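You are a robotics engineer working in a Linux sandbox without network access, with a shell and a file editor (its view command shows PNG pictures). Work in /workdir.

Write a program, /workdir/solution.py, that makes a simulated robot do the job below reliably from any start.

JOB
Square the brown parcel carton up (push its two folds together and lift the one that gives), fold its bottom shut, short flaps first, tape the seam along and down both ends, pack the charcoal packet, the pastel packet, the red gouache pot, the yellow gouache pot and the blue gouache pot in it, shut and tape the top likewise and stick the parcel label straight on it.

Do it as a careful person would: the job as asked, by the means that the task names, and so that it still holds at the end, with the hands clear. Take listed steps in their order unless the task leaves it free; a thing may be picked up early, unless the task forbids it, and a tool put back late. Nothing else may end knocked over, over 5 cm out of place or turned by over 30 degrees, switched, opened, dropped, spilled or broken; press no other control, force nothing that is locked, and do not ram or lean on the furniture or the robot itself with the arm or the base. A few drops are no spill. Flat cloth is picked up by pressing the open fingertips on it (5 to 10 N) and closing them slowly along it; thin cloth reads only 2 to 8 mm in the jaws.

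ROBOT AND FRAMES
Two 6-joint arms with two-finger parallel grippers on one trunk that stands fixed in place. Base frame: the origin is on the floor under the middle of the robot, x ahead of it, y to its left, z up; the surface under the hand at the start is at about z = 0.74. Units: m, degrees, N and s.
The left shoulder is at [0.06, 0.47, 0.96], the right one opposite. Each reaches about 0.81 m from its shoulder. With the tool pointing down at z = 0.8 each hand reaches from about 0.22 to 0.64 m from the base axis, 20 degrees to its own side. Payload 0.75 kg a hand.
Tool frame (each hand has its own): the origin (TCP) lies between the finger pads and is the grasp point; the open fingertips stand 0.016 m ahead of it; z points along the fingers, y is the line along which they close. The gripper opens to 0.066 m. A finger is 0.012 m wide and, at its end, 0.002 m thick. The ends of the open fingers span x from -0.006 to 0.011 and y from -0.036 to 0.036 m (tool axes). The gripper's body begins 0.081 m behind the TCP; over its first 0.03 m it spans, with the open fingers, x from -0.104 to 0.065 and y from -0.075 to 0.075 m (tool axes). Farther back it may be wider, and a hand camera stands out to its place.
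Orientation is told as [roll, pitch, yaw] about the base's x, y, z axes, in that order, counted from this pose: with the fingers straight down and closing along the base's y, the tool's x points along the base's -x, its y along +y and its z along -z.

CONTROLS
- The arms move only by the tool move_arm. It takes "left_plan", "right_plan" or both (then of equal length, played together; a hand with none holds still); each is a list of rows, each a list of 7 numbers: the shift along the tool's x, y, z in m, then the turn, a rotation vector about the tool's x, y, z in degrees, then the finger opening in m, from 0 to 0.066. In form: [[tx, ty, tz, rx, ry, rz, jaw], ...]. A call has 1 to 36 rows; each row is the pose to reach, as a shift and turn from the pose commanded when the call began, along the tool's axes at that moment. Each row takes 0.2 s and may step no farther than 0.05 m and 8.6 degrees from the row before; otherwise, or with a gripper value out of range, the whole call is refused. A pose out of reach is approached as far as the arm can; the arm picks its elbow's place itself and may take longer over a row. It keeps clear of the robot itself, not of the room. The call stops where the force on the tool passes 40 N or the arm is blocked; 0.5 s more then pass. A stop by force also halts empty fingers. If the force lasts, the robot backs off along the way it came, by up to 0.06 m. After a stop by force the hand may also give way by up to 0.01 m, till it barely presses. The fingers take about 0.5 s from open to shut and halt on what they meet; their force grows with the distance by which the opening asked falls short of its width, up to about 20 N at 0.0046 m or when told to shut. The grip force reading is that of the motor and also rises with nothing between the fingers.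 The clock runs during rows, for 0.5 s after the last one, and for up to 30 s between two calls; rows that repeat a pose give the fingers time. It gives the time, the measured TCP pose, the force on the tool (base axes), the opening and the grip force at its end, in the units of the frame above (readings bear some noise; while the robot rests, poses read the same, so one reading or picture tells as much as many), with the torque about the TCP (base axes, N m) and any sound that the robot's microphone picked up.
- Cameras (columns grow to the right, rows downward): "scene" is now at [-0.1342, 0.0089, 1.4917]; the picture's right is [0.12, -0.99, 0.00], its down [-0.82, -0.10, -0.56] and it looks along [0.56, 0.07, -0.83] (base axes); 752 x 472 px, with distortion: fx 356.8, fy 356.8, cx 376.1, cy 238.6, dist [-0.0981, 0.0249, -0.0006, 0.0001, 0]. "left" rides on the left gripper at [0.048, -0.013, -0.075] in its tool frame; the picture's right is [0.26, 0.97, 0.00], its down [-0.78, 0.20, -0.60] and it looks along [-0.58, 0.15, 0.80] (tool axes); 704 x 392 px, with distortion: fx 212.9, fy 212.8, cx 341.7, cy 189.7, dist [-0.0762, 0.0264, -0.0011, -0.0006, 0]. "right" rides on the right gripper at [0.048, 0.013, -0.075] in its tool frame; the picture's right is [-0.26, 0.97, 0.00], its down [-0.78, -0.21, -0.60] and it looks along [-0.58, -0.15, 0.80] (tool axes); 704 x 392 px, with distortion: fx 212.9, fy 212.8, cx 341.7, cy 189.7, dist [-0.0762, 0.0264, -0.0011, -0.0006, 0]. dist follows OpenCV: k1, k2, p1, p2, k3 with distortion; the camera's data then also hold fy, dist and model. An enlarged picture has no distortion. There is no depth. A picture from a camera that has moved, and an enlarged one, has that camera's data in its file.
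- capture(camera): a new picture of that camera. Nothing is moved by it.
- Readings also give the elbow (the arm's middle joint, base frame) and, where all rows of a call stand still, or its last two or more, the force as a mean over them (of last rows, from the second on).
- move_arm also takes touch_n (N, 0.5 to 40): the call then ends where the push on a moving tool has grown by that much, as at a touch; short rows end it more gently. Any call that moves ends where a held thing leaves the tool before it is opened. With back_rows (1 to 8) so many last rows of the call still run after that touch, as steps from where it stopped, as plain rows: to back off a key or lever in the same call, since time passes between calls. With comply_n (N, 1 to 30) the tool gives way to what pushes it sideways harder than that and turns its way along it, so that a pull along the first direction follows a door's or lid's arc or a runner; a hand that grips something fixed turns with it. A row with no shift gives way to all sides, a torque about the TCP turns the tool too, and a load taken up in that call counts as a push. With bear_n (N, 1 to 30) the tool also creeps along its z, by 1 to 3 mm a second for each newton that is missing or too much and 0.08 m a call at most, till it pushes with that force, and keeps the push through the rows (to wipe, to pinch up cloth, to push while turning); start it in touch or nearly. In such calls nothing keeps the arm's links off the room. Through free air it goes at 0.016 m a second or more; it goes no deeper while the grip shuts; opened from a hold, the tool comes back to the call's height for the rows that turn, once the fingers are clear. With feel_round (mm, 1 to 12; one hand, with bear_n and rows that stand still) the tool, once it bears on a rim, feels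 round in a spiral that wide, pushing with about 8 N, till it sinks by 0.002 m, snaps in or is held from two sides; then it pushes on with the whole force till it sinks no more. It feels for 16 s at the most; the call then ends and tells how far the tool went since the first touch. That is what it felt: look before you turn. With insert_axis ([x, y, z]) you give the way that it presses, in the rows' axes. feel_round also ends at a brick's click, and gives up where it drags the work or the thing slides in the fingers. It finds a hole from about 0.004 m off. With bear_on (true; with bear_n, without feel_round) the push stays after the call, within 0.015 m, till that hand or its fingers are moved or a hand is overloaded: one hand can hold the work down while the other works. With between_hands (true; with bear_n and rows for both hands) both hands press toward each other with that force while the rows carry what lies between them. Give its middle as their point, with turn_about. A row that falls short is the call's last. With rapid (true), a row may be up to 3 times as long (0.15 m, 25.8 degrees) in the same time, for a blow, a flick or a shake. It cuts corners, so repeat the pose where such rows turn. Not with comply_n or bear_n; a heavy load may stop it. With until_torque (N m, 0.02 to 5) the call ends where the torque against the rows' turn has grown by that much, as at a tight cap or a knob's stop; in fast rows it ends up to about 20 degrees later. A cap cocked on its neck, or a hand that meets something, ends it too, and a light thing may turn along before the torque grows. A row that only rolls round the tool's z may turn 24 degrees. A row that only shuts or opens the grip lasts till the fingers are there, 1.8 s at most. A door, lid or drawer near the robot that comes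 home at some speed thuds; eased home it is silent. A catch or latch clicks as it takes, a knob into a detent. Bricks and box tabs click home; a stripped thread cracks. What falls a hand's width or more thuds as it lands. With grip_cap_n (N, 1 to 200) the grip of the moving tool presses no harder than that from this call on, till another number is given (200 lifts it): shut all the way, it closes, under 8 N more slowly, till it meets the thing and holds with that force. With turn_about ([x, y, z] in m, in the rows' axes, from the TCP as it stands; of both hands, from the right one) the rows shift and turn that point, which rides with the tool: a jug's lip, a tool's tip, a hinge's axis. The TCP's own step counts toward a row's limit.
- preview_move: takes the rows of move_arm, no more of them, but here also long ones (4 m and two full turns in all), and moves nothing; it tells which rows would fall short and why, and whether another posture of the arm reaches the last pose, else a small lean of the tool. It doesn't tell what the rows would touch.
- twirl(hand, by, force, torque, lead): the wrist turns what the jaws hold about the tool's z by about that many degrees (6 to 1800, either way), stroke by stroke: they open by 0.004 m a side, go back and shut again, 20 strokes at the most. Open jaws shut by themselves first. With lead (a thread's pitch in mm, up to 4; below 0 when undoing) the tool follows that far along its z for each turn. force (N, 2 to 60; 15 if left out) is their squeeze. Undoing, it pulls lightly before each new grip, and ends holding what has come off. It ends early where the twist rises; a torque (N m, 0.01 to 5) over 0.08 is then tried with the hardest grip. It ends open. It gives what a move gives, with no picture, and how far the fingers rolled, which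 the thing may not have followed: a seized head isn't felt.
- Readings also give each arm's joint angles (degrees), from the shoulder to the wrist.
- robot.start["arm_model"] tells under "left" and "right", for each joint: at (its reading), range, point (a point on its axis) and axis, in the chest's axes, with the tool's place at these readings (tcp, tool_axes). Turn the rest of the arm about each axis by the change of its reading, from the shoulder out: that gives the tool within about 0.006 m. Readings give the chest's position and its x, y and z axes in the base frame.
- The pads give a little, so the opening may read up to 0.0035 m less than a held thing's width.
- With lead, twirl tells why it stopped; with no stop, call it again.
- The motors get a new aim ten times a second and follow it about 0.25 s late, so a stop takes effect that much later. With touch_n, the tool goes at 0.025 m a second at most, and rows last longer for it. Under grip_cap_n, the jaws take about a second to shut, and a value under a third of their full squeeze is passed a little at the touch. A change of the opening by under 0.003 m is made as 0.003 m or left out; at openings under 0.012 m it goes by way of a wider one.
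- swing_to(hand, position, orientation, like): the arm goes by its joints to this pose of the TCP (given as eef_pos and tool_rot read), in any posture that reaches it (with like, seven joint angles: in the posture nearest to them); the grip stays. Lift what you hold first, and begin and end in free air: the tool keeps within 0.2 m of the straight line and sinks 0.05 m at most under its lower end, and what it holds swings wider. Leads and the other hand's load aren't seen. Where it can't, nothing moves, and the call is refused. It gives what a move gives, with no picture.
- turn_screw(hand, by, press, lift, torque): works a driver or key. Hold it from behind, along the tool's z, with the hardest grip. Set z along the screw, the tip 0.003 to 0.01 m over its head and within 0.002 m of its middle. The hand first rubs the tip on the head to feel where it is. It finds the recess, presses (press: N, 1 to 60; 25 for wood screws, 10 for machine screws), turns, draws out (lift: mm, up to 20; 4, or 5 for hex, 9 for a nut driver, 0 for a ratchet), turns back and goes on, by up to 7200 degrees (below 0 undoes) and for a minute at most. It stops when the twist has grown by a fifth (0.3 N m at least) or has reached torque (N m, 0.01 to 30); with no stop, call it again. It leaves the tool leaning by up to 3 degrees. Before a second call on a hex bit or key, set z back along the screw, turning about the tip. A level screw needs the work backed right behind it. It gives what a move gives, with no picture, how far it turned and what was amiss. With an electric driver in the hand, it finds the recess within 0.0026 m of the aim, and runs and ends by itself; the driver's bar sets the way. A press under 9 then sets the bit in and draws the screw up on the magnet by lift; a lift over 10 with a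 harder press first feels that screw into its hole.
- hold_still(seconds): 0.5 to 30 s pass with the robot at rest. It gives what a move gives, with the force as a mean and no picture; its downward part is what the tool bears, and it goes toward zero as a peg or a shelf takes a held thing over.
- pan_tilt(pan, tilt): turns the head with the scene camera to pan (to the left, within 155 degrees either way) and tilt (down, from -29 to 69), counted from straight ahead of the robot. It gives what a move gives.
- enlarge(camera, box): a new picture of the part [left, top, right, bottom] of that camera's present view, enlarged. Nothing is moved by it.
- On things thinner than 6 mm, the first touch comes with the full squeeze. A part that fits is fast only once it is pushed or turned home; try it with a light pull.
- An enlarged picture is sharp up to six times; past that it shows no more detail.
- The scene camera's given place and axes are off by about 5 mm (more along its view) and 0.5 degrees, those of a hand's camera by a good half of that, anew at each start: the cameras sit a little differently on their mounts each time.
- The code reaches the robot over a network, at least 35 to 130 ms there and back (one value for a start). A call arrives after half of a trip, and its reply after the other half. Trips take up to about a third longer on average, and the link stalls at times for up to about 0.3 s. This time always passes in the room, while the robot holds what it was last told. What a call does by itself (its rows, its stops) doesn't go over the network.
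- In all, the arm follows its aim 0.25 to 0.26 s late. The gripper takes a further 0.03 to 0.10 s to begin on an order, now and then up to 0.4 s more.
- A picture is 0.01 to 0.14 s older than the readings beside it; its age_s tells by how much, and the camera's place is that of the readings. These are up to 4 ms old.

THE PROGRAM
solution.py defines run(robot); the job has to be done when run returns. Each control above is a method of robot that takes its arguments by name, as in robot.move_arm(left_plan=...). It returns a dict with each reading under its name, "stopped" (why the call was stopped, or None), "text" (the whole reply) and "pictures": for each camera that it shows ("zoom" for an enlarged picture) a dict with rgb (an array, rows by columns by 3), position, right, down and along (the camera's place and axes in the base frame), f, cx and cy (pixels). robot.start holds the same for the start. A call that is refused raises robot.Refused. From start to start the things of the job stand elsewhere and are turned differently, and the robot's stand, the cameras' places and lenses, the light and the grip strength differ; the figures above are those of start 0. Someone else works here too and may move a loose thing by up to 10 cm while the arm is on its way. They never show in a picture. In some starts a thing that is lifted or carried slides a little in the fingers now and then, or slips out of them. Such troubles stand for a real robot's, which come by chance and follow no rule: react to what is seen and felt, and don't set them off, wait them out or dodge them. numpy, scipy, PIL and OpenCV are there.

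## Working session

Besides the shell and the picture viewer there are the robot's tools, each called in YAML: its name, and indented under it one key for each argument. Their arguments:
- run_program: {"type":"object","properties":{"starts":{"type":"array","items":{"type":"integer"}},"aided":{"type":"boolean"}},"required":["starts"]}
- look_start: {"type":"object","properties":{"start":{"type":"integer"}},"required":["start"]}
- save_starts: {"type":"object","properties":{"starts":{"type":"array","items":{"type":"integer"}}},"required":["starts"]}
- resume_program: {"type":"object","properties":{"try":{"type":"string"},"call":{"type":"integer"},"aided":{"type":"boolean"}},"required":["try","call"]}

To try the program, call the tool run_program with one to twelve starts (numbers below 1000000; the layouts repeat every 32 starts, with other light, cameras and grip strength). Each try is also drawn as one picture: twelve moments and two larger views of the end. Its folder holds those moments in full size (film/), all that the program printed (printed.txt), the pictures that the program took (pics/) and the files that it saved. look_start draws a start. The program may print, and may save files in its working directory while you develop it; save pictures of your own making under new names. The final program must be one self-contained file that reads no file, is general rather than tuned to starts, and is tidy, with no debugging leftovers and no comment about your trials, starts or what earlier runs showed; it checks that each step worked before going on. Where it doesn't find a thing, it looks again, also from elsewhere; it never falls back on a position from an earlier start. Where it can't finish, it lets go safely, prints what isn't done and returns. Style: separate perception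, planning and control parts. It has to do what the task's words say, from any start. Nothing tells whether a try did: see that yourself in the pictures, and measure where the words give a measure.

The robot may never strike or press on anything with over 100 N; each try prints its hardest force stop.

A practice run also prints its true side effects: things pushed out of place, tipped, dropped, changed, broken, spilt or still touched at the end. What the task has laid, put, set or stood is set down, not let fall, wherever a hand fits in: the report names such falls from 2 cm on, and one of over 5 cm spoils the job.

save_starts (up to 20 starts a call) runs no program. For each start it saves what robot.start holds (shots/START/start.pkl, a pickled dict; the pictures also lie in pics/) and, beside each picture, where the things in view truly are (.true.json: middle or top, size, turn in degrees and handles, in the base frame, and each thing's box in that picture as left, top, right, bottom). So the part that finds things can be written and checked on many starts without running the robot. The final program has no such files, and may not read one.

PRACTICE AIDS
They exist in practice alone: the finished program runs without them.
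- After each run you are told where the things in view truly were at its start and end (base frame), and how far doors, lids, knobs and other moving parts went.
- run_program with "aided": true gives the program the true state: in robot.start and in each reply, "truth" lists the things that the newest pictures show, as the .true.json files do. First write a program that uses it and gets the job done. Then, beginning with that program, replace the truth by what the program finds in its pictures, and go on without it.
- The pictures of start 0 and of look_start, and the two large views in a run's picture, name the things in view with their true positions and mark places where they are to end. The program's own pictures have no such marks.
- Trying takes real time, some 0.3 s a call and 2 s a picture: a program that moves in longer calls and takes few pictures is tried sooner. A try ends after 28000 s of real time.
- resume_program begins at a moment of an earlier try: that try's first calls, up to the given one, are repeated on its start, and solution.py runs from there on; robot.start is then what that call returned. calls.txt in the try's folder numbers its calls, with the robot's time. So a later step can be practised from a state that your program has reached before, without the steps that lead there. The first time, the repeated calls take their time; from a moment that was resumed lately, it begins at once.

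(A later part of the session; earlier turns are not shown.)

```bash
cd /workdir && sed -n 346,682p dev/src/e_job.py
```

```text
        self.bring_carton(spot, 0.03, 12)
        arms, carton = self.arms, self.carton.frame
        catches = {hand: 0 for hand in HANDS}

        def pushing(first, last):
            angles = np.linspace(first, last, abs(last - first) // 10 + 1)
            return {hand: [on_short_flap(hand, carton @ pose(FLAP_SIDESTEPS[catches[hand]] * Y), angle) for angle in angles]
                    for hand in HANDS}

        self.go_to_carton({hand: PUSHING_JAW for hand in HANDS},
                          {hand: [raised(path[0], 0.06)] + path for hand, path in pushing(-20, SHORT_OVERBEND).items()})
        arms.follow(pushing(-20, 50), step=0.015)
        self.carton = replace(self.carton, short=(90, 90))
        while True:
            arms.follow(pushing(50, 140), step=0.015)
            show(arms, 'short1')
            caught = [hand for hand in HANDS if arms.lag(hand)[2] > 0.02]
            if not caught:
                arms.follow(pushing(140, SHORT_OVERBEND), step=0.015)
                show(arms, 'short')
                arms.wait(10 + 10 * min(self.failures, 2))
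                arms.follow(pushing(SHORT_OVERBEND, 140))
            arms.follow(pushing(140, 50))
            if not caught or any(catches[hand] + 1 == len(FLAP_SIDESTEPS) for hand in caught):
                break
            catches.update({hand: catches[hand] + 1 for hand in caught})
        arms.follow({hand: raised(arms.wanted(hand), 0.06) for hand in HANDS})
        if caught:
            raise Trouble("a short flap does not fold in")

    def spread_long_flaps(self, spot):
        """Bends the long flaps outward, to make room for the hands between them."""
        self.bring_carton(spot, 0.03, 12)
        if max(self.carton.long) < -12:
            return
        arms, carton = self.arms, self.carton.frame
        outward = np.linspace(-22, 72, 12)
        paths = both(spreading, [raised(carton, 0.05)] + [carton] * 12, np.r_[outward[0], outward])
        self.go_to_carton({hand: 0.0 for hand in HANDS}, paths)
        arms.follow(paths, step=0.015)
        show(arms, 'spread')
        arms.follow(both(spreading, [carton] * 3 + [raised(carton, 0.05)], [50, 30, 10, 0]))
        self.carton = replace(self.carton, long=(-SPREAD, -SPREAD))
        self.look_at_carton()
        angles('flap')
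        if max(self.carton.long) > -8:
            raise Trouble("a long flap still stands in the way")

    def fold_long_flaps(self):
        """Folds the long flaps shut, and leaves the left hand holding both down."""
        arms, carton = self.arms, self.carton.frame
        start = min(*self.carton.long, 0)
        inward = np.linspace(start - 10, 90, 14)
        paths = both(on_long_flap, [raised(carton, 0.08)] + [carton] * 15, np.r_[inward[0], inward[0], inward],
                     [0.3 * start / 1000 - 0.012] * 2 + [0.0] * 14)
        self.go_to_carton({LEFT: HOLDING_JAW, RIGHT: PUSHING_JAW}, paths)
        arms.follow(paths, step=0.015, tries=1)
        self.carton = replace(self.carton, long=(60, 60))
        arms.follow(both(on_long_flap, [carton], [90], [0.014]), step=0.005, hold=10)
        show(arms, 'long'); angles('flap')
        shut = replace(self.carton, long=(90, 90))
        self.carton = self.eyes.carton(shut) or shut
        carton = self.carton.frame
        arms.follow({LEFT: [on_long_flap(LEFT, carton, 90, 0.008), astride_seam(carton, 0.008), astride_seam(carton, 0.016)]},
                    step=0.012)
        arms.busy.add(LEFT)
        arms.follow({RIGHT: raised(arms.wanted(RIGHT), 0.075)})
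        arms.park(RIGHT)
        show(arms, 'astride'); angles('flap')
        if arms.lag(LEFT)[2] > 0.028:
            raise Trouble("the long flaps do not shut")

    # Packing --------------------------------------------------------------------------

    def pack(self, good):
        """Takes one of the goods from the board, and sets it down in its slot."""
        self.bring_carton(PACKING_PLACE, 0.03, 14)
        arms, eyes, carton, grip = self.arms, self.eyes, self.carton.frame, goods_grip(good, self.failures > 0)
        others = [eyes.spot(other, *WORK_AREA[other]) for other in GOODS[GOODS.index(good) + 1:]]
        found = eyes.find(good, *WORK_AREA[good])
        if within(carton, found):
            return
        way_in = [frame @ grip for frame in into_slot(good, carton)]

        def way_down(frame):
            hold = goods_hold(good, frame, carton, [other for other in others if other is not None]) @ grip
            return [drawn_in(LEFT, raised(hold, CLEAR_OF_FLAPS - frame[2, 3])), raised(hold, 0.05), hold]

        arms.grip({LEFT: JAW_OPEN})
        found = self.hover(good, found, lambda frame: {LEFT: way_down(frame) + way_down(frame)[:1] + way_in})
        high, above, hold = way_down(found)
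        arms.follow({LEFT: [high, above]}, hold=1)
        arms.take_up_lag(LEFT)
        arms.follow({LEFT: hold}, step=0.012)
        print(good.name, 'found', fr(found), 'true', tru(good.name))
        arms.grip({LEFT: 0.0}, GENTLE_GRIP)
        show(arms, 'grip', [LEFT])
        if not 0.034 < arms.width(LEFT) < 0.056:
            raise Trouble(f"the {good.name} is not in the jaws")
        try:
            arms.follow({LEFT: [high, *way_in[:3]]}, step=0.02, hold=1)
        except Slipped:
            raise
        except Trouble:
            arms.follow({LEFT: [way_in[0], high, hold]})
            raise
        arms.take_up_lag(LEFT)
        arms.follow({LEFT: raised(way_in[3], 0.003 + 0.012 * (self.failures > 0))}, step=0.008)
        arms.feel_down(LEFT, 0.008 + 0.012 * (self.failures > 0))
        show(arms, 'set', [LEFT]); inhand(self, good, grip)
        arms.grip({LEFT: arms.width(LEFT) + 0.009})
        arms.follow({LEFT: [raised(way_in[3], 0.03), way_in[1], way_in[0]]}, step=0.015)
        inhand(self, good, grip)

    # Taping ---------------------------------------------------------------------------

    def take_gun(self):
        """Lifts the gun in a light grip, so that it swings down onto its rest, and then grips it hard."""
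        arms, carton = self.arms, self.carton.frame
        strokes = [gun_on(carton, *waypoint) for stroke in STROKES for waypoint in stroke.coming]
        for _ in range(TRIES):
            way = way_to_seam(self.gun, carton)
            self.grasp_gun(gun_hold, SWINGING_GRIP, lifting(self.gun) + [frame @ gun_grip() for frame in way + strokes])
            self.hold_gun((GUN_HANG, GUN_SLIDE))
            try:
                arms.follow({RIGHT: lifting(self.gun)}, step=0.015, hold=3)
                arms.grip({RIGHT: 0.0}, FULL_GRIP)
                show(arms, 'lifted', [RIGHT], True)
                self.move_gun(way_to_seam(self.gun, carton))
                self.look_at_held_gun(sideways=True)
                if abs(self.hang[0] - GUN_HANG) < 7:
                    return
                print('  !! HANG', DEV.n, self.hang)
                self.put_gun_down()
            except Slipped:
                print('  !! SLIPPED', DEV.n)
                self.let_go_of_gun()
            self.settle_gun()
        raise Trouble("the gun keeps sliding in the jaws")

    def hold_gun(self, hang):
        """Notes how the gun hangs in the right hand, or with None that it does not."""
        self.hang, self.grip = hang, None if hang is None else gun_grip(*hang)
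        self.arms.load[RIGHT] = NO_LOAD if hang is None else (GUN_MASS, place(invert(self.grip), GUN_WEIGHT_AT))
        (self.arms.busy.discard if hang is None else self.arms.busy.add)(RIGHT)

    def look_at_held_gun(self, sideways):
        """How far the gun has slid along its handle shows only where the camera sees it from the side."""
        seen = self.eyes.held_gun(self.hang, (5, 0.008 * sideways))
        self.hold_gun(self.hang if seen is None else seen)

    def move_gun(self, frames, **options):
        self.arms.follow({RIGHT: [frame @ self.grip for frame in frames]}, **options)

    def roll(self, waypoints, shift, **options):
        seam = self.carton.frame @ pose(shift)
        self.move_gun([gun_on(seam, *waypoint) for waypoint in waypoints], **options)

    def held_gun_frame(self):
        return self.arms.wanted(RIGHT) @ invert(self.grip)

    def roller_lag(self):
        roller = place(invert(self.grip), ROLLER)
        return place(self.arms.measured(RIGHT), roller) - place(self.arms.wanted(RIGHT), roller)

    def stroke(self, stroke, shift):
        """Lays tape along one face. Gives how often it is heard to come off the roll."""
        arms, pressing, rolling = self.arms, np.array(stroke.pressing, float), np.array(stroke.rolling)
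        normal = unit(self.carton.frame[:3, :3] @ (pressing[0] * -X if pressing[0] else Z))
        self.roll(stroke.coming, shift, step=0.015)
        arms.anchor(RIGHT)
        self.look_at_held_gun(sideways=False)
        depth, heard = -0.016, arms.sounds.count("rip")
        self.roll([stroke.coming[-1], rolling[0] + depth * pressing], shift, step=0.01, hold=1)
        arms.take_up_lag(RIGHT)
        while depth < stroke.deepest and self.roller_lag() @ normal < stroke.firm:
            depth += np.clip(0.6 * (stroke.firm - self.roller_lag() @ normal), 0.004, 0.006)
            self.roll([rolling[0] + depth * pressing], shift, step=0.005, hold=1)
        leaving = stroke.leaving
        for waypoint in rolling:
            self.roll([waypoint + depth * pressing], shift, step=0.007, angle=3)
            if waypoint[1] < 0.02: rep = gunrep(self, waypoint + depth * pressing)
            if np.linalg.norm(np.cross(self.roller_lag(), normal)) > SNAGGED_LAG:
                print('  !! SNAG', DEV.n, mm(self.roller_lag()))
                leaving = stroke.coming[::-1]
                break
            depth = min(depth + np.clip(stroke.firm - self.roller_lag() @ normal, 0.0, 0.002), stroke.deepest + 0.004)
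        print(rep, 'depth', mm(depth), 'rips', arms.sounds.count('rip') - heard, 'shift', mm(shift))
        self.roll(leaving, shift, step=0.012)
        return arms.sounds.count("rip") - heard

    def tape(self):
        """Tapes the seam that the left hand holds shut, and goes again over what is seen to have stayed bare."""
        arms, eyes = self.arms, self.eyes
        misses, astride = Counter(), True
        for _ in SIDESTEPS:
            self.carton = eyes.carton(self.carton, behind=gun_bulk(self.held_gun_frame())) or self.carton
            carton = self.carton.frame
            for stroke in [stroke for stroke in STROKES if stroke in self.untaped]:
                if stroke in STROKES[2:] and astride:
                    if ALONG_FAR_HALF in self.untaped:
                        break
                    arms.follow({LEFT: [astride_seam(carton, -0.02), beside_seam(carton, -0.02), beside_seam(carton, 0.016)]},
                                step=0.015)
                    astride = False
                rips = self.stroke(stroke, self.untaped[stroke] + SIDESTEPS[misses[stroke]] * Y)
                self.rips[stroke] += rips
                misses[stroke] += not rips
                if rips and self.rips[stroke] > 1:
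                    del self.untaped[stroke]
            self.move_gun(off_carton(carton, self.held_gun_frame()) + [beyond_carton(carton)])
            self.review_tape(eyes.look(place(carton, LID * Z), 0.17), STROKES[1:])
            if not self.untaped:
                return
            self.look_at_held_gun(sideways=True)

    def review_tape(self, view, strokes):
        """Notes which of the strokes a picture shows to be done, and shifts the others toward their bare spots."""
        for stroke in strokes:
            shown = [taped(view, self.carton.frame, spot) for spot in stroke.spots]
            print('   tape', STROKES.index(stroke), ''.join({None: '?', True: '#', False: '.'}[s] for s in shown))
            bare = [spot for spot, covered in zip(stroke.spots, shown) if covered is False]
            if bare:
                self.untaped[stroke] = np.clip(np.mean(bare, axis=0) - np.mean(stroke.spots, axis=0), -0.008, 0.008)
            elif None not in shown:
                self.untaped.pop(stroke, None)

    def inspect_tape(self):
        """Looks over the whole length of the tape, with the hands off the carton."""
        arms, carton = self.arms, self.look_at_carton(*self.carton.sprung())
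        self.review_tape(self.eyes.look(place(carton, LID * Z), 0.17), STROKES[1:])
        way = behind_far_wall(carton)
        arms.grip({RIGHT: JAW_OPEN})
        arms.travel(RIGHT, way)
        arms.follow({RIGHT: way})
        self.review_tape(self.eyes.look_from(RIGHT), STROKES[:1])
        arms.follow({RIGHT: way[0]})
        self.park()
        if self.untaped:
            raise Trouble("the tape has not taken all along")

    def put_gun_down(self):
        """Stands the gun on its roller and lowers the handle, in a light grip that lets it swing back."""
        arms, carton = self.arms, self.carton.frame
        way = way_to_seam(self.gun_rest, carton)[::-1]
        leaving = off_carton(carton, arms.wanted(RIGHT) @ invert(gun_grip())) + way[:1]
        arms.follow({RIGHT: [frame @ gun_grip() for frame in leaving]})
        self.look_at_held_gun(sideways=True)
        arms.follow({RIGHT: [frame @ gun_grip() for frame in way]})
        touching_down, *lowering = laying_down(self.gun_rest, *self.hang)
        arms.follow({RIGHT: [raised(touching_down, 0.09), raised(touching_down, 0.01)]})
        arms.follow({RIGHT: raised(touching_down, -0.004)}, step=0.005)
        arms.grip({RIGHT: 0.0}, SWINGING_GRIP)
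        arms.load[RIGHT] = NO_LOAD
        arms.follow({RIGHT: lowering}, step=0.012)
        show(arms, 'flat', [RIGHT]); print(tru('red tape gun'))
        self.let_go_of_gun()

    # Labelling ------------------------------------------------------------------------

    def peel_label(self, later):
        """Pinches the end of the label that stands out from its feeder, and peels it off."""
        arms = self.arms
        arms.grip({RIGHT: 0.03})
        label = self.hover(LABEL, self.eyes.find(LABEL, *WORK_AREA[LABEL]),
                           lambda frame: {RIGHT: to_label(frame) + peeling(frame) + later})
        arms.follow({RIGHT: to_label(label)[:3]}, step=0.015, hold=1)
        arms.take_up_lag(RIGHT)
        arms.follow({RIGHT: to_label(label)[2:]}, step=0.008, hold=1)
        arms.grip({RIGHT: 0.0}, FULL_GRIP)
        arms.busy.add(RIGHT)
        arms.follow({RIGHT: peeling(label)}, step=0.008)
        pic(self, 'peeled')

    def stick_label(self):
        spot = label_place(self.look_at_carton())
        if not (self.failures and self.eyes.stuck_label(spot) is not None):
            self.peel_label([frame @ label_grip() for frame in [raised(laying(spot)[0], 0.06)] + laying(spot)])
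            self.carton = self.eyes.carton(self.carton) or self.carton
            self.lay_label(label_place(self.carton.frame))

    def lay_label(self, spot):
        """Lays the label on from its free end, which the left hand then holds while the right one lets go."""
        arms, eyes, grip, frames = self.arms, self.eyes, label_grip(), laying(spot)
        arms.follow({RIGHT: raised(frames[0], 0.06) @ grip})
        for height in (0.035, 0.018):
            arms.follow({RIGHT: raised(frames[0], height) @ grip}, step=0.008, hold=1)
            arms.take_up_lag(RIGHT)
            pic(self, 'hover')
            seen = eyes.held_label()
            if seen is None and eyes.spot(LABEL, *WORK_AREA[LABEL]) is not None:
                raise Trouble("the label has stayed on its feeder")
            grip = grip if seen is None else seen
        arms.follow({RIGHT: [frame @ grip for frame in [raised(frames[0], 0.012)] + frames]}, step=0.005)
        pic(self, 'laid')
        pressing = [on_label(spot, 0.015, depth, PUSHING_JAW) for depth in (-0.08, -0.01, 0.006)]
        arms.grip({LEFT: PUSHING_JAW})
        arms.travel(LEFT, pressing)
        arms.follow({LEFT: pressing}, step=0.012)
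        arms.busy.discard(RIGHT)
        arms.grip({RIGHT: 0.012})
        arms.follow({RIGHT: off_label(arms.wanted(RIGHT), spot)}, step=0.006)
        pic(self, 'off')
        arms.follow({LEFT: pressing[0]})

    def press_label(self):
        """Presses the label down spot by spot, and checks that it lies straight."""
        arms, label = self.arms, self.find_stuck_label()
        for jaw in (0.022, 0.056):
            dabs = dabbing(label, jaw)
            arms.grip({LEFT: jaw})
            arms.travel(LEFT, [raised(dabs[0][0], 0.05), *dabs[0], *dabs[-1]])
            for over, on in dabs:
                arms.follow({LEFT: [raised(arms.wanted(LEFT), 0.015), over, on]}, step=0.012, hold=1)
            show(arms, 'dab', [LEFT])
            arms.follow({LEFT: raised(arms.wanted(LEFT), 0.06)})
        if not close(self.find_stuck_label(), label_place(self.carton.frame), 0.03, 6):
            raise Trouble("the label is not straight")
        print(lab(), truebox())

    def find_stuck_label(self):
        label = self.eyes.stuck_label(label_place(self.look_at_carton()))
        if label is None:
            raise Trouble("the label is not on the carton")
        return label


def run(robot):
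    job = Job(robot)
    steps = job.steps()
    for index, (name, step) in enumerate(steps):
        try:
            job.attempt(step)
        except Trouble as trouble:
            print(f"Stopped because {trouble}. Not done: {', '.join(name for name, _ in steps[index:])}.")
            return
    print("The parcel is packed, taped and labelled.")
```

```bash
cd /workdir && cat dev/src/d_plan.py
```

```text
# ======================================================================================
# Planning: hand poses
# ======================================================================================

SIGN = {LEFT: -1, RIGHT: 1}  # the end of the carton's x axis at which each hand works


def pitched(direction, pitch):
    cos, sin = cos_sin(pitch)
    return cos * unit(direction) - sin * Z


def level_jaws(direction, pitch):
    """Tool axes along a level direction, pitched down, closing sideways and with the camera underneath."""
    return tool_axes(pitched(direction, pitch), np.cross(Z, direction))


def with_point_at(point, rotation, local):
    """The tool pose that brings a point of the tool frame to a place."""
    return pose(point - rotation @ local, rotation)


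def tip_corners(jaw):
    return FINGERTIP + block((-0.0055, 0.0055), (-jaw / 2 - 0.002, jaw / 2 + 0.002), (0.001,))


def touching(point, normal, rotation, jaw):
    """The fingertips over a point of a surface, with their nearest corner on it."""
    corners = tip_corners(jaw) @ rotation.T
    middle = corners.mean(axis=0)
    return pose(point - middle - normal * ((corners - middle) @ normal).min(), rotation)


def both(poses_of, *arguments):
    """Paths for both hands, from a function of the hand and one waypoint's arguments."""
    return {hand: [poses_of(hand, *values) for values in zip(*arguments)] for hand in HANDS}


def away(hand, tool):
    """A short way back along the fingers and up, as far as the arm easily reaches."""
    path = [backed(tool, 0.04), raised(backed(tool, 0.04), np.clip(1.0 - tool[2, 3], 0.0, 0.08))]
    return [tool] + [waypoint for waypoint in path if stretch(hand, waypoint) < 0.595]


def drawn_in(hand, tool):
    """The pose, moved toward the shoulder as far as it takes for the arm to reach it easily."""
    wrist = backed(tool, HAND)[:3, 3] - SHOULDER[hand]
    excess = np.hypot(*wrist[:2]) - np.sqrt(EASY_STRETCH ** 2 - wrist[2] ** 2)
    return shifted(tool, -max(excess, 0.0) * unit(wrist * [1, 1, 0]))


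# Making room --------------------------------------------------------------------------

GUN_ASIDE = np.array([0.345, -0.305])
SQUARING_PLACE = np.array([0.485, 0.02, -90.0])


def outline(xs, ys, count=12):
    return block(np.linspace(*xs, count), np.linspace(*ys, count), (0.0,))


GUN_BULK = (drum(*GUN_ROLL[:2], ROLL_RADIUS, (0.0, 0.056)), block((-0.155, -0.03), (-0.03, 0.0), (0.0, 0.05)),
            block((-0.04, 0.0), (-0.03, 0.035), (0.0, 0.01)),
            np.vstack([drum(*GUN_ROLLER[:2], 0.016, (0.0, 0.058)), block((0.06,), (-0.03, 0.04), (0.0, 0.058))]))
GUN_FLANK = np.vstack([np.linspace(GUN_ROLL - ROLL_RADIUS * Y, end, 12) for end in ([-0.155, -0.03, 0.0], GUN_ROLLER - 0.016 * Y)])


def gun_bulk(gun):
    return [place(gun, corners) for corners in GUN_BULK]


def drawing_hold(gun):
    """Straight down on the handle, with the hand's camera toward its tail and so clear of the label feeder."""
    return gun @ pose(GUN_HOLD + GUN_Z * Z, DOWN)


def gun_hold(gun):
    """With the hand's camera toward the roller, so that the wrist can follow the seam."""
    return drawing_hold(gun) @ level(0, 0, 0, 180)


def gun_aside(label):
    """Where the gun lies least in the way: near the robot, with its roll as far right as the label feeder allows."""
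    def cost(frame):
        flank = place(invert(label) @ frame, GUN_FLANK)[:, :2]
        gap = np.linalg.norm(np.maximum(np.abs(flank - FEEDER_MIDDLE) - FEEDER_HALF, 0), axis=1).min()
        return abs(left_of_best(frame)) + 0.0003 * yaw_of(frame) - 5 * min(gap, 0.012)

    return min((level(GUN_ASIDE[0], y, TABLE_Z, yaw) for y in np.arange(GUN_ASIDE[1] - 0.008, -0.2, 0.002)
                for yaw in (0, 4, 8, 12)), key=cost)


def left_of_best(gun):
    """How far the lying gun's roll is from where it would be least in the way."""
    return place(gun, GUN_ROLL)[1] - GUN_ROLL[1] - GUN_ASIDE[1]


def squaring_place(room):
    """Where the flat carton, with the fingers beside both its folds, has room."""
    half = FLAT_HALF + CARD
    needed = np.vstack([outline((-half, half), (-0.137, 0.137), 30), outline((-half - 0.03, -half), (-0.045, 0.045)),
                        outline((half, half + 0.045), (-0.025, 0.025))])

    def cost(change):
        x, y, yaw = SQUARING_PLACE + change
        gap = room.around(place(level(x, y, TABLE_Z, yaw), needed))
        return np.linalg.norm(change * [1, 1, 0.004]) - 5 * min(gap, 0.012)

    changes = block(np.arange(-0.04, 0.021, 0.01), np.arange(-0.05, 0.051, 0.005), (-9, -6, -3, 0, 3, 6, 9))
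    x, y, yaw = SQUARING_PLACE + min(changes, key=cost)
    return level(x, y, TABLE_Z, yaw)


def on_flat_carton(hand, flat, height):
    """The open fingertips over the flat carton's walls."""
    rotation = level_jaws(-SIGN[hand] * flat[:3, 0], 65)
    return touching(place(flat, [SIGN[hand] * 0.125, 0.0, 0.008 + height]), Z, rotation, JAW_OPEN)


# Squaring -----------------------------------------------------------------------------

FRONT_CORNER = FINGERTIP + [-0.0055, 0.0, 0.001]
KNIFE_EDGE = FINGERTIP + [0.0, -JAW_OPEN / 2, 0.001]
OVERBEND = 135
FOLD_HEIGHTS = (0.001, 0.0025, -0.001, 0.0, 0.004)  # the right fold gives only to a push at the level of its crease
SQUEEZES = {LEFT: ((70, 90, 105, 135), (0.012, 0.013, 0.011, 0.006)), RIGHT: ((35, 90, 100), (0.012, 0.007, 0.005))}


def at_fold(hand, flat, angle, squeeze, height):
    """The left fingertips at the left fold, or the right hand's lower fingertip at the right one.

    Up to square the right fold rises round the crease next to it. Beyond, it stays and the left fold rises.
    Unless a squeeze is given, the hand aims as far inside the fold as it takes to move it at that angle.
    """
    squeeze = np.interp(angle, *SQUEEZES[hand]) if squeeze is None else squeeze
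    crease = np.array([LENGTH - FLAT_HALF, 0.0, CARD])
    (cos, sin), (cos_over, sin_over) = cos_sin(min(angle, 90)), cos_sin(max(angle - 90, 0))
    right = crease + WIDTH * np.array([cos, 0.0, sin]) - 0.001 * Z
    left = crease + LENGTH * np.array([-cos_over, 0.0, sin_over])
    left += [np.interp(angle, [30, 90], [0, -CARD]), 0.0, np.interp(angle, [30, 90], [0.001, 0.012])]
    inward = -SIGN[hand] * unit(right - left)
    if hand == LEFT:
        rotation = level_jaws(flat[:3, 0], np.interp(angle, [35, 88, 120], [74, 43, 25]))
        return with_point_at(place(flat, left + squeeze * inward + height * Z), rotation, FRONT_CORNER)
    rotation = tool_axes(pitched(-flat[:3, 0], np.interp(angle, [10, 60, 90, 140], [75, 45, 45, 25])), Z)
    return with_point_at(place(flat, right + squeeze * inward + height * Z), rotation, KNIFE_EDGE)


def off_fold(hand, tool, flat):
    along = flat[:3, 0]
    offsets = (0.03 * (Z - along), 0.15 * Z - 0.05 * along) if hand == LEFT else (0.04 * along, 0.06 * (Z + along))
    return [shifted(tool, offset) for offset in offsets]


# Moving the carton --------------------------------------------------------------------

FOLDING_PLACE = np.array([0.35, 0.0, -90.0])
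BOTTOM_TAPING_PLACE, TOP_TAPING_PLACE = np.array([0.355, -0.062, -38.0]), np.array([0.374, -0.067, -37.0])
TIPPING_PLACE, PACKING_PLACE = np.array([0.40, 0.03, -90.0]), np.array([0.365, 0.05, -90.0])
LABELLING_PLACE = np.array([0.345, 0.02, -105.0])
BOTTOM_UP_Z, UPRIGHT_Z = TABLE_Z + LONG_HINGE + FLAP, TABLE_Z + LID


def standing(spot, height):
    return level(spot[0], spot[1], height, spot[2])


def clear_of_gun(spot, gun):
    """A place for the carton, moved away from a gun that lies too far left, and turned to stay within reach."""
    return spot + np.clip(left_of_best(gun), 0.0, 0.035) * np.array([0.0, 1.0, 200.0])


def round_short_flap(hand, carton, angle=90.0, bend=0.0, back=0.0):
    """The jaws round the free edge of a short flap, which is bent outward; the walls are at the given angle."""
    wall = np.array([*cos_sin(angle), 0.0])
    outward = SIGN[hand] * np.cross(wall, Z)
    flap = turn(wall, SIGN[hand] * bend) @ Z
    point = SIGN[hand] * LENGTH / 2 * X + CARD / 2 * outward + 0.04 * wall + SHORT_HINGE * Z + 0.062 * flap
    cos, sin = cos_sin(20)
    return backed(carton @ pose(point, tool_axes(-cos * flap - sin * wall, np.cross(flap, wall))), back)


def standing_up(carton, goal):
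    """Frames that take the lying carton to where it stands."""
    lifted = pose([0.45, 0.02, 0.93], goal[:3, :3] @ turn(X, 90))
    return [raised(carton, 0.01), raised(carton, 0.05), lifted, raised(blend(lifted, goal, 0.5), 0.025),
            raised(goal, 0.03), goal]


@dataclass(frozen=True)
class Hold:
    """Fingertips side by side on the end walls. They grip with their ends or their sides, but not aslant."""
    across: float
    height: float
    pitch: float
    jaw: float
    squeeze: float

    def at(self, hand, carton, gap):
        outward = SIGN[hand] * X
        point = (END + gap) * outward + [0.0, self.across, self.height]
        return carton @ touching(point, outward, level_jaws(-outward, self.pitch), self.jaw)

    def way_to(self, hand, carton):
        """From the side of the hand's shoulder, with the hand's body above the long flaps."""
        if not self.pitch:
            return [raised(self.at(hand, carton, 0.03), 0.1), self.at(hand, carton, 0.02)]
        above = replace(self, height=0.05, pitch=85).at(hand, carton, 0.02)
        nearer = carton[:3, 1] * np.sign((SHOULDER[hand] - carton[:3, 3]) @ carton[:3, 1])
        return [shifted(above, 0.06 * nearer + 0.04 * Z), above, self.at(hand, carton, 0.014)]


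TIPPING_HOLD = Hold(-0.05, 0.0, 0, 0.05, 0.011)


def sliding_hold(frames):
    """Amid the end walls, or nearer to the shoulders where the carton stands or goes too far off for that."""
    height = 0.015 if frames[0][2, 3] < BOTTOM_UP_Z - 0.01 else -0.025
    holds = [Hold(across, height, 72, JAW_OPEN, 0.009) for across in (0.0, -0.025, -0.05)]
    return next((hold for hold in holds
                 if all(stretch(hand, hold.at(hand, frame, 0.02)) < 0.595 for hand in HANDS for frame in frames)), holds[-1])


def sliding(carton, goal):
    return [blend(carton, goal, share) for share in np.linspace(0, 1, 7)]


def tipping(carton):
    """Frames in which the carton is rolled onto its far wall, close above the table."""
    frames = []
    for angle in range(0, 91, 10):
        cos, sin = cos_sin(angle)
        middle = [np.interp(angle, [0, 90], [TIPPING_PLACE[0], 0.48]), TIPPING_PLACE[1], TABLE_Z + 0.02]
        frames.append(pose(middle + ((LONG_HINGE + FLAP) * cos + SIDE * sin) * Z, turn(Z, -90) @ turn(X, -angle)))
    return [raised(carton, 0.02)] + frames + [raised(frames[-1], -0.02)]


# Folding ------------------------------------------------------------------------------

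PUSHING_JAW, HOLDING_JAW = 0.04, 0.052
SHORT_OVERBEND = 160
FLAP_SIDESTEPS = (-0.003, -0.011, 0.005)  # across the carton, tried in turn while a hand catches on a long flap
HOLDING_AXES = level_jaws(X - 0.35 * Y, 53)


def on_flap(hinge, inward, angle, rotation, jaw, depth=0.0, radius=0.05):
    """Fingertips on the outer face of a flap that is folded in by an angle, in the carton's frame."""
    cos, sin = cos_sin(angle)
    normal = sin * Z - cos * inward
    return touching(hinge + radius * (sin * inward + cos * Z) + (CARD / 2 - depth) * normal, normal, rotation, jaw)


def on_short_flap(hand, carton, angle):
    """The hands' cameras face each other, for that is their slimmer side."""
    inward = -SIGN[hand] * X
    rotation = rolled(level_jaws(inward, np.interp(angle, [60, 150], [65, 88])), 180)
    return carton @ on_flap(SHORT_HINGE * Z - (END - CARD / 2) * inward, inward, angle, rotation, PUSHING_JAW)


def on_long_flap(hand, carton, angle, depth=0.0):
    """The left hand has the far flap and reaches it along the seam, so that it can go on to hold both."""
    inward = SIGN[hand] * Y
    hinge = LONG_HINGE * Z - (SIDE - CARD / 2) * inward
    if hand == RIGHT:
        return carton @ on_flap(hinge + np.interp(angle, [55, 90], [-0.02, 0.025]) * X, inward, angle,
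                                level_jaws(Y - 0.4 * X, 53), PUSHING_JAW, depth, 0.058)
    rotation = level_jaws(X - np.interp(angle, [-40, 10], [1.1, 0.35]) * Y, np.interp(angle, [-40, 10], [42, 53]))
    return carton @ on_flap(hinge + np.interp(angle, [-40, 10, 55, 90], [0.019, 0.009, 0.009, -0.025]) * X, inward, angle,
                            rotation, HOLDING_JAW, depth, np.interp(angle, [30, 90], [0.062, 0.044]))


def spreading(hand, carton, angle):
    """The shut fingertips on the inner face of a long flap that is bent outward by an angle.

    Both hands push toward the left end, where the left one can reach the far flap.
    """
    outward = -SIGN[hand] * Y
    along = SIGN[hand] * np.interp(angle, [-22, 0], [0.02, 0]) - 0.05
    return carton @ on_flap(LONG_HINGE * Z + (SIDE - CARD / 2) * outward + along * X, outward, angle,
                            rolled(level_jaws(-SIGN[hand] * X, 66), 180), 0.0, radius=0.06)


def astride_seam(carton, depth):
    """The left fingertips on both long flaps, toward their near end."""
    return carton @ touching(np.array([-0.055, 0.0, LID - depth]), Z, HOLDING_AXES, HOLDING_JAW)


def beside_seam(carton, depth):
    """The left fingertips on the far flap, out of the tape gun's way."""
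    return carton @ touching(np.array([-0.02, 0.06, LID - depth]), Z, level_jaws(X - 1.5 * Y, 47), HOLDING_JAW)


# Packing ------------------------------------------------------------------------------

# Where the goods stand, clear of the sweep of the short flaps, and the pitch at which the hand fits in there.
SLOTS = dict(zip(GOODS, ((-0.0485, 0.0, 82), (0.0485, 0.0, 82), (0.0, 0.052, 66), (0.0, -0.052, 103), (0.0, 0.0, 80))))
SPREAD = 36
CLEAR_OF_FLAPS = UPRIGHT_Z + SHORT_HINGE + FLAP + 0.018


def goods_grip(good, low=False):
    """The hand's pose in the frame of one of the goods. A low grip also takes a pot that lies on its side."""
    height = good.size[2] + 0.001 if len(good.yaws) > 1 else 0.031 if low else 0.042
    return pose(height * Z, level_jaws(X, SLOTS[good][2]))


def within(carton, frame):
    return bool(np.all(np.abs(place(invert(carton), frame[:3, 3])[:2]) < (END, SIDE)))


def goods_hold(good, frame, carton, others):
    """The frame of a thing, turned for a hold within reach that clears the carton's flaps and the other things."""
    def cost(turned):
        tool = turned @ goods_grip(good)
        hand = place(tool, np.vstack(HAND_SOLIDS))
        fingers = place(tool, block((0,), (-0.045, 0.045), (0,)))
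        gap = min([np.linalg.norm(fingers[:, :2] - other[:2, 3], axis=1).min() for other in others], default=1)
        in_deck = np.minimum(DECK[:, 0].max() + 0.015 - hand[:, 0], DECK[0, 2] + 0.025 - hand[:, 2]).max()
        in_flaps = place(invert(carton), hand)[:, 0].max() + END + 0.015
        too_far = stretch(LEFT, raised(tool, 0.05)) - EASY_STRETCH
        return abs(yaw_of(turned)) + 4000 * np.maximum([in_deck, in_flaps, too_far, 0.045 - gap], 0).sum()

    return min((frame @ level(0, 0, 0, yaw) for yaw in range(0, 360, 10 if len(good.yaws) == 1 else 180)), key=cost)


def into_slot(good, carton):
    """Frames of a thing from over the carton's near flap down to its place; it leans toward the middle."""
    along, across, _ = SLOTS[good]
    floor = -LID + CARD * (2 if along else 1)
    slot = carton @ pose([along, across, floor], turn(Y, -150 * along) @ turn(Z, 90))
    high = carton @ level(-0.06, 0.0, CLEAR_OF_FLAPS - carton[2, 3], 90)
    inside = carton @ pose([along / 3, across / 2, 0.055], invert(carton)[:3, :3] @ slot[:3, :3])
    return [high, inside, shifted(slot, 0.032 * Z - 0.1 * along * carton[:3, 0]), slot]


# Taping -------------------------------------------------------------------------------

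# Each waypoint: the roller's place along the seam, its height over the lid, and the rise of the handle.
OVER_FAR_END = (0.115, 0.04, 100)


@dataclass(frozen=True)
class Stroke:
    """The roller comes by some waypoints, is pressed on at the first of the next, rolls along those and leaves.

    Pressing changes a waypoint as given per metre; on the walls that makes up for the gun twisting in the jaws.
    It goes on till the hand lags by the firm length, or to the deepest. The spots are where the tape shows afterward.
    """
    coming: tuple
    rolling: tuple
    leaving: tuple
    pressing: tuple
    firm: float
    deepest: float
    spots: tuple


def wall_spots(end):
    return tuple((end * END, 0, LID - depth) for depth in (0.013, 0.024, 0.035))


def lid_spots(end):
    return tuple((end * along, 0, LID) for along in np.arange(0.006, 0.112, 0.013))


ON_WALL = END - 0.001 + ROLLER_RADIUS
UP_FAR_WALL = Stroke(((0.165, 0.045, 105), (0.168, -0.034, 119)),
                     tuple((ON_WALL, height, np.interp(height, [0.0, 0.03], [120, 112]))
                           for height in (-0.034, -0.046, -0.012, -0.027, 0.002, -0.013, 0.012, 0.0, 0.03)),
                     (OVER_FAR_END,), (-1, 0.35, 220), 0.0145, 0.044, wall_spots(1))
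ALONG_FAR_HALF = Stroke(((0.09, 0.045, 100),),
                        tuple((x, ROLLER_RADIUS, 97 + 30 * x) for x in (0.09, 0.106, 0.09, 0.07, 0.04, 0.008)),
                        ((0.008, 0.035, 97),), (0, -1, 0), 0.011, 0.024, lid_spots(1))
ALONG_NEAR_HALF = Stroke(((0.018, 0.045, 95),),
                         tuple((x, ROLLER_RADIUS, 93 + 60 * x) for x in (0.018, -0.025, -0.07, -0.122)),
                         ((-0.135, 0.035, 80),), (0, -1, 0), 0.011, 0.024, lid_spots(-1))
DOWN_NEAR_WALL = Stroke(((-0.168, 0.045, 55), (-0.168, -0.006, 37)),
                        tuple((-ON_WALL, *rest) for rest in ((-0.014, 34), (-0.005, 34), (-0.02, 34), (-0.034, 34),
                                                             (-0.046, 34), (-0.046, 48))),
                        ((-0.16, -0.03, 52), (-0.165, 0.035, 60)), (1, 0.5, -230), 0.011, 0.04, wall_spots(-1))
STROKES = (UP_FAR_WALL, ALONG_FAR_HALF, ALONG_NEAR_HALF, DOWN_NEAR_WALL)
SNAGGED_LAG = 0.018               # the roller lags by this much along a face when it is caught on an edge
SIDESTEPS = (0.0, 0.012, -0.012)  # across the seam, tried in turn while no tape takes


def behind_far_wall(carton):
    """The way to where the hand's camera looks back at the end wall that the scene camera cannot see."""
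    points = [0.18, -0.08, LID + 0.055], [0.18, 0.0, LID + 0.008]
    return [drawn_in(RIGHT, carton @ pose(point, level_jaws(-X, 88))) for point in points]


def gun_on(carton, along, height, rise):
    """The gun over the seam; it leans a little toward the shoulder where the arm would be too stretched."""
    cos, sin = cos_sin(rise)
    handle = sin * Z - cos * X
    upright = np.column_stack([-handle, np.cross(Y, handle), -Y])

    def leaning(angle):
        return carton @ with_point_at(np.array([along, 0.0, LID + height]), turn(X, angle) @ upright, ROLLER)

    leans = [12, 6, 0]
    return leaning(np.interp(EASY_STRETCH, [stretch(RIGHT, leaning(lean) @ gun_grip()) for lean in leans], leans))


def beyond_carton(carton):
    """A gun pose on the way between its resting place and the far end of the seam."""
    return shifted(gun_on(carton, 0.155, 0.032, 105), -0.11 * carton[:3, 1])


def off_carton(carton, gun):
    """Gun poses that take the roller from wherever it is on the carton to over the far end of the seam."""
    along, across, _ = place(invert(carton) @ gun, ROLLER)
    if abs(across) > 0.05:
        return []
    if abs(along) < END:
        return [gun_on(carton, along, 0.05, 95), gun_on(carton, *OVER_FAR_END)]
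    waypoints = [(0.168, 0.035, 105)] if along > 0 else [*DOWN_NEAR_WALL.leaving, (0.0, 0.05, 90)]
    return [gun_on(carton, *waypoint) for waypoint in waypoints + [OVER_FAR_END]]


def pivoted(gun, angle):
    """The gun with its handle raised by an angle and its roller end still on the table, from where it would fall flat."""
    nose = pose(np.vstack(GUN_BULK)[:, 0].max() * X)
    return gun @ nose @ pose(np.zeros(3), turn(Y, angle)) @ invert(nose)


def lifting(gun):
    """Hand poses along which the lying gun swings down in the jaws, till it hangs free."""
    swinging = [pivoted(gun, angle) @ gun_grip(angle, 0.0) for angle in np.linspace(0, GUN_HANG, 5)[1:]]
    return swinging + [raised(swinging[-1], 0.035)]


def laying_down(gun, hang, slide):
    """Hand poses from where the hanging gun's roller end meets the table, to where the hand took the lying gun."""
    gun = gun @ pose((GUN_SLIDE / 2 - slide) * X)
    return [pivoted(gun, (hang - 14) * share) @ gun_grip(hang * share, slide) for share in np.linspace(1, 0, 4)]


def way_to_seam(gun, carton):
    """Gun poses from where it hangs over its resting place to beside the far end of the seam."""
    high = raised(pivoted(gun, GUN_HANG), 0.1)
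    return [high] + swung(high, beyond_carton(carton))


def swung(first, second, count=8):
    """Gun poses from one to the other, with the roller on a straight line."""
    middle = pose(ROLLER)
    return [blend(first @ middle, second @ middle, share) @ invert(middle) for share in np.linspace(0, 1, count + 1)[1:]]


# Labelling ----------------------------------------------------------------------------

def pinch_on(label, along, height):
    """The frame of the label's held end, which is bent up so that the hand clears what the label lies on."""
    return label @ pose([LABEL_LENGTH / 2 - LABEL_FREE + along, 0.0, height], turn(Y, LABEL_BEND))


def to_label(label):
    return [pinch_on(label, *offset) @ label_grip() for offset in ((-0.015, 0.08), (-0.028, 0.02), (-0.028, 0), (0, 0))]


def peeling(label):
    return [pinch_on(label, *offset) @ label_grip() for offset in ((0.005, 0.025), (0.02, 0.055), (0.035, 0.085), (0.04, 0.15))]


def label_place(carton):
    """Amid the far long flap, with the free end toward the left hand."""
    return carton @ level(0.005, SIDE / 2 - 0.001, LID, 180)


def laying(spot):
    """Frames of the held end, from where the free end meets the carton till the label lies on it."""
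    chords = ((LABEL_BEND + LABEL_DROOP, 1.0), (45, 0.995), (35, 0.985), (25, 0.98), (15, 0.98))
    return [pinch_on(spot, LABEL_FREE * (1 - share * cos_sin(angle)[0]), LABEL_FREE * share * cos_sin(angle)[1])
            for angle, share in chords]


def off_label(tool, label):
    return [shifted(tool, label[:3, :3] @ offset) for offset in ([-0.012, 0, -0.006], [-0.035, 0, -0.004], [-0.05, 0, 0.08])]


def on_label(label, along, depth, jaw):
    """The left fingertips on the label."""
    return label @ touching(np.array([along, 0.0, -depth]), Z, level_jaws(-X, 60), jaw)


def dabbing(label, jaw):
    """Pairs of hand poses over and on the label, all along it; rubbing would drag the light carton along."""
    return [[on_label(label, along, depth, jaw) for depth in (-0.01, 0.005)] for along in np.linspace(0.048, -0.048, 5)]
```

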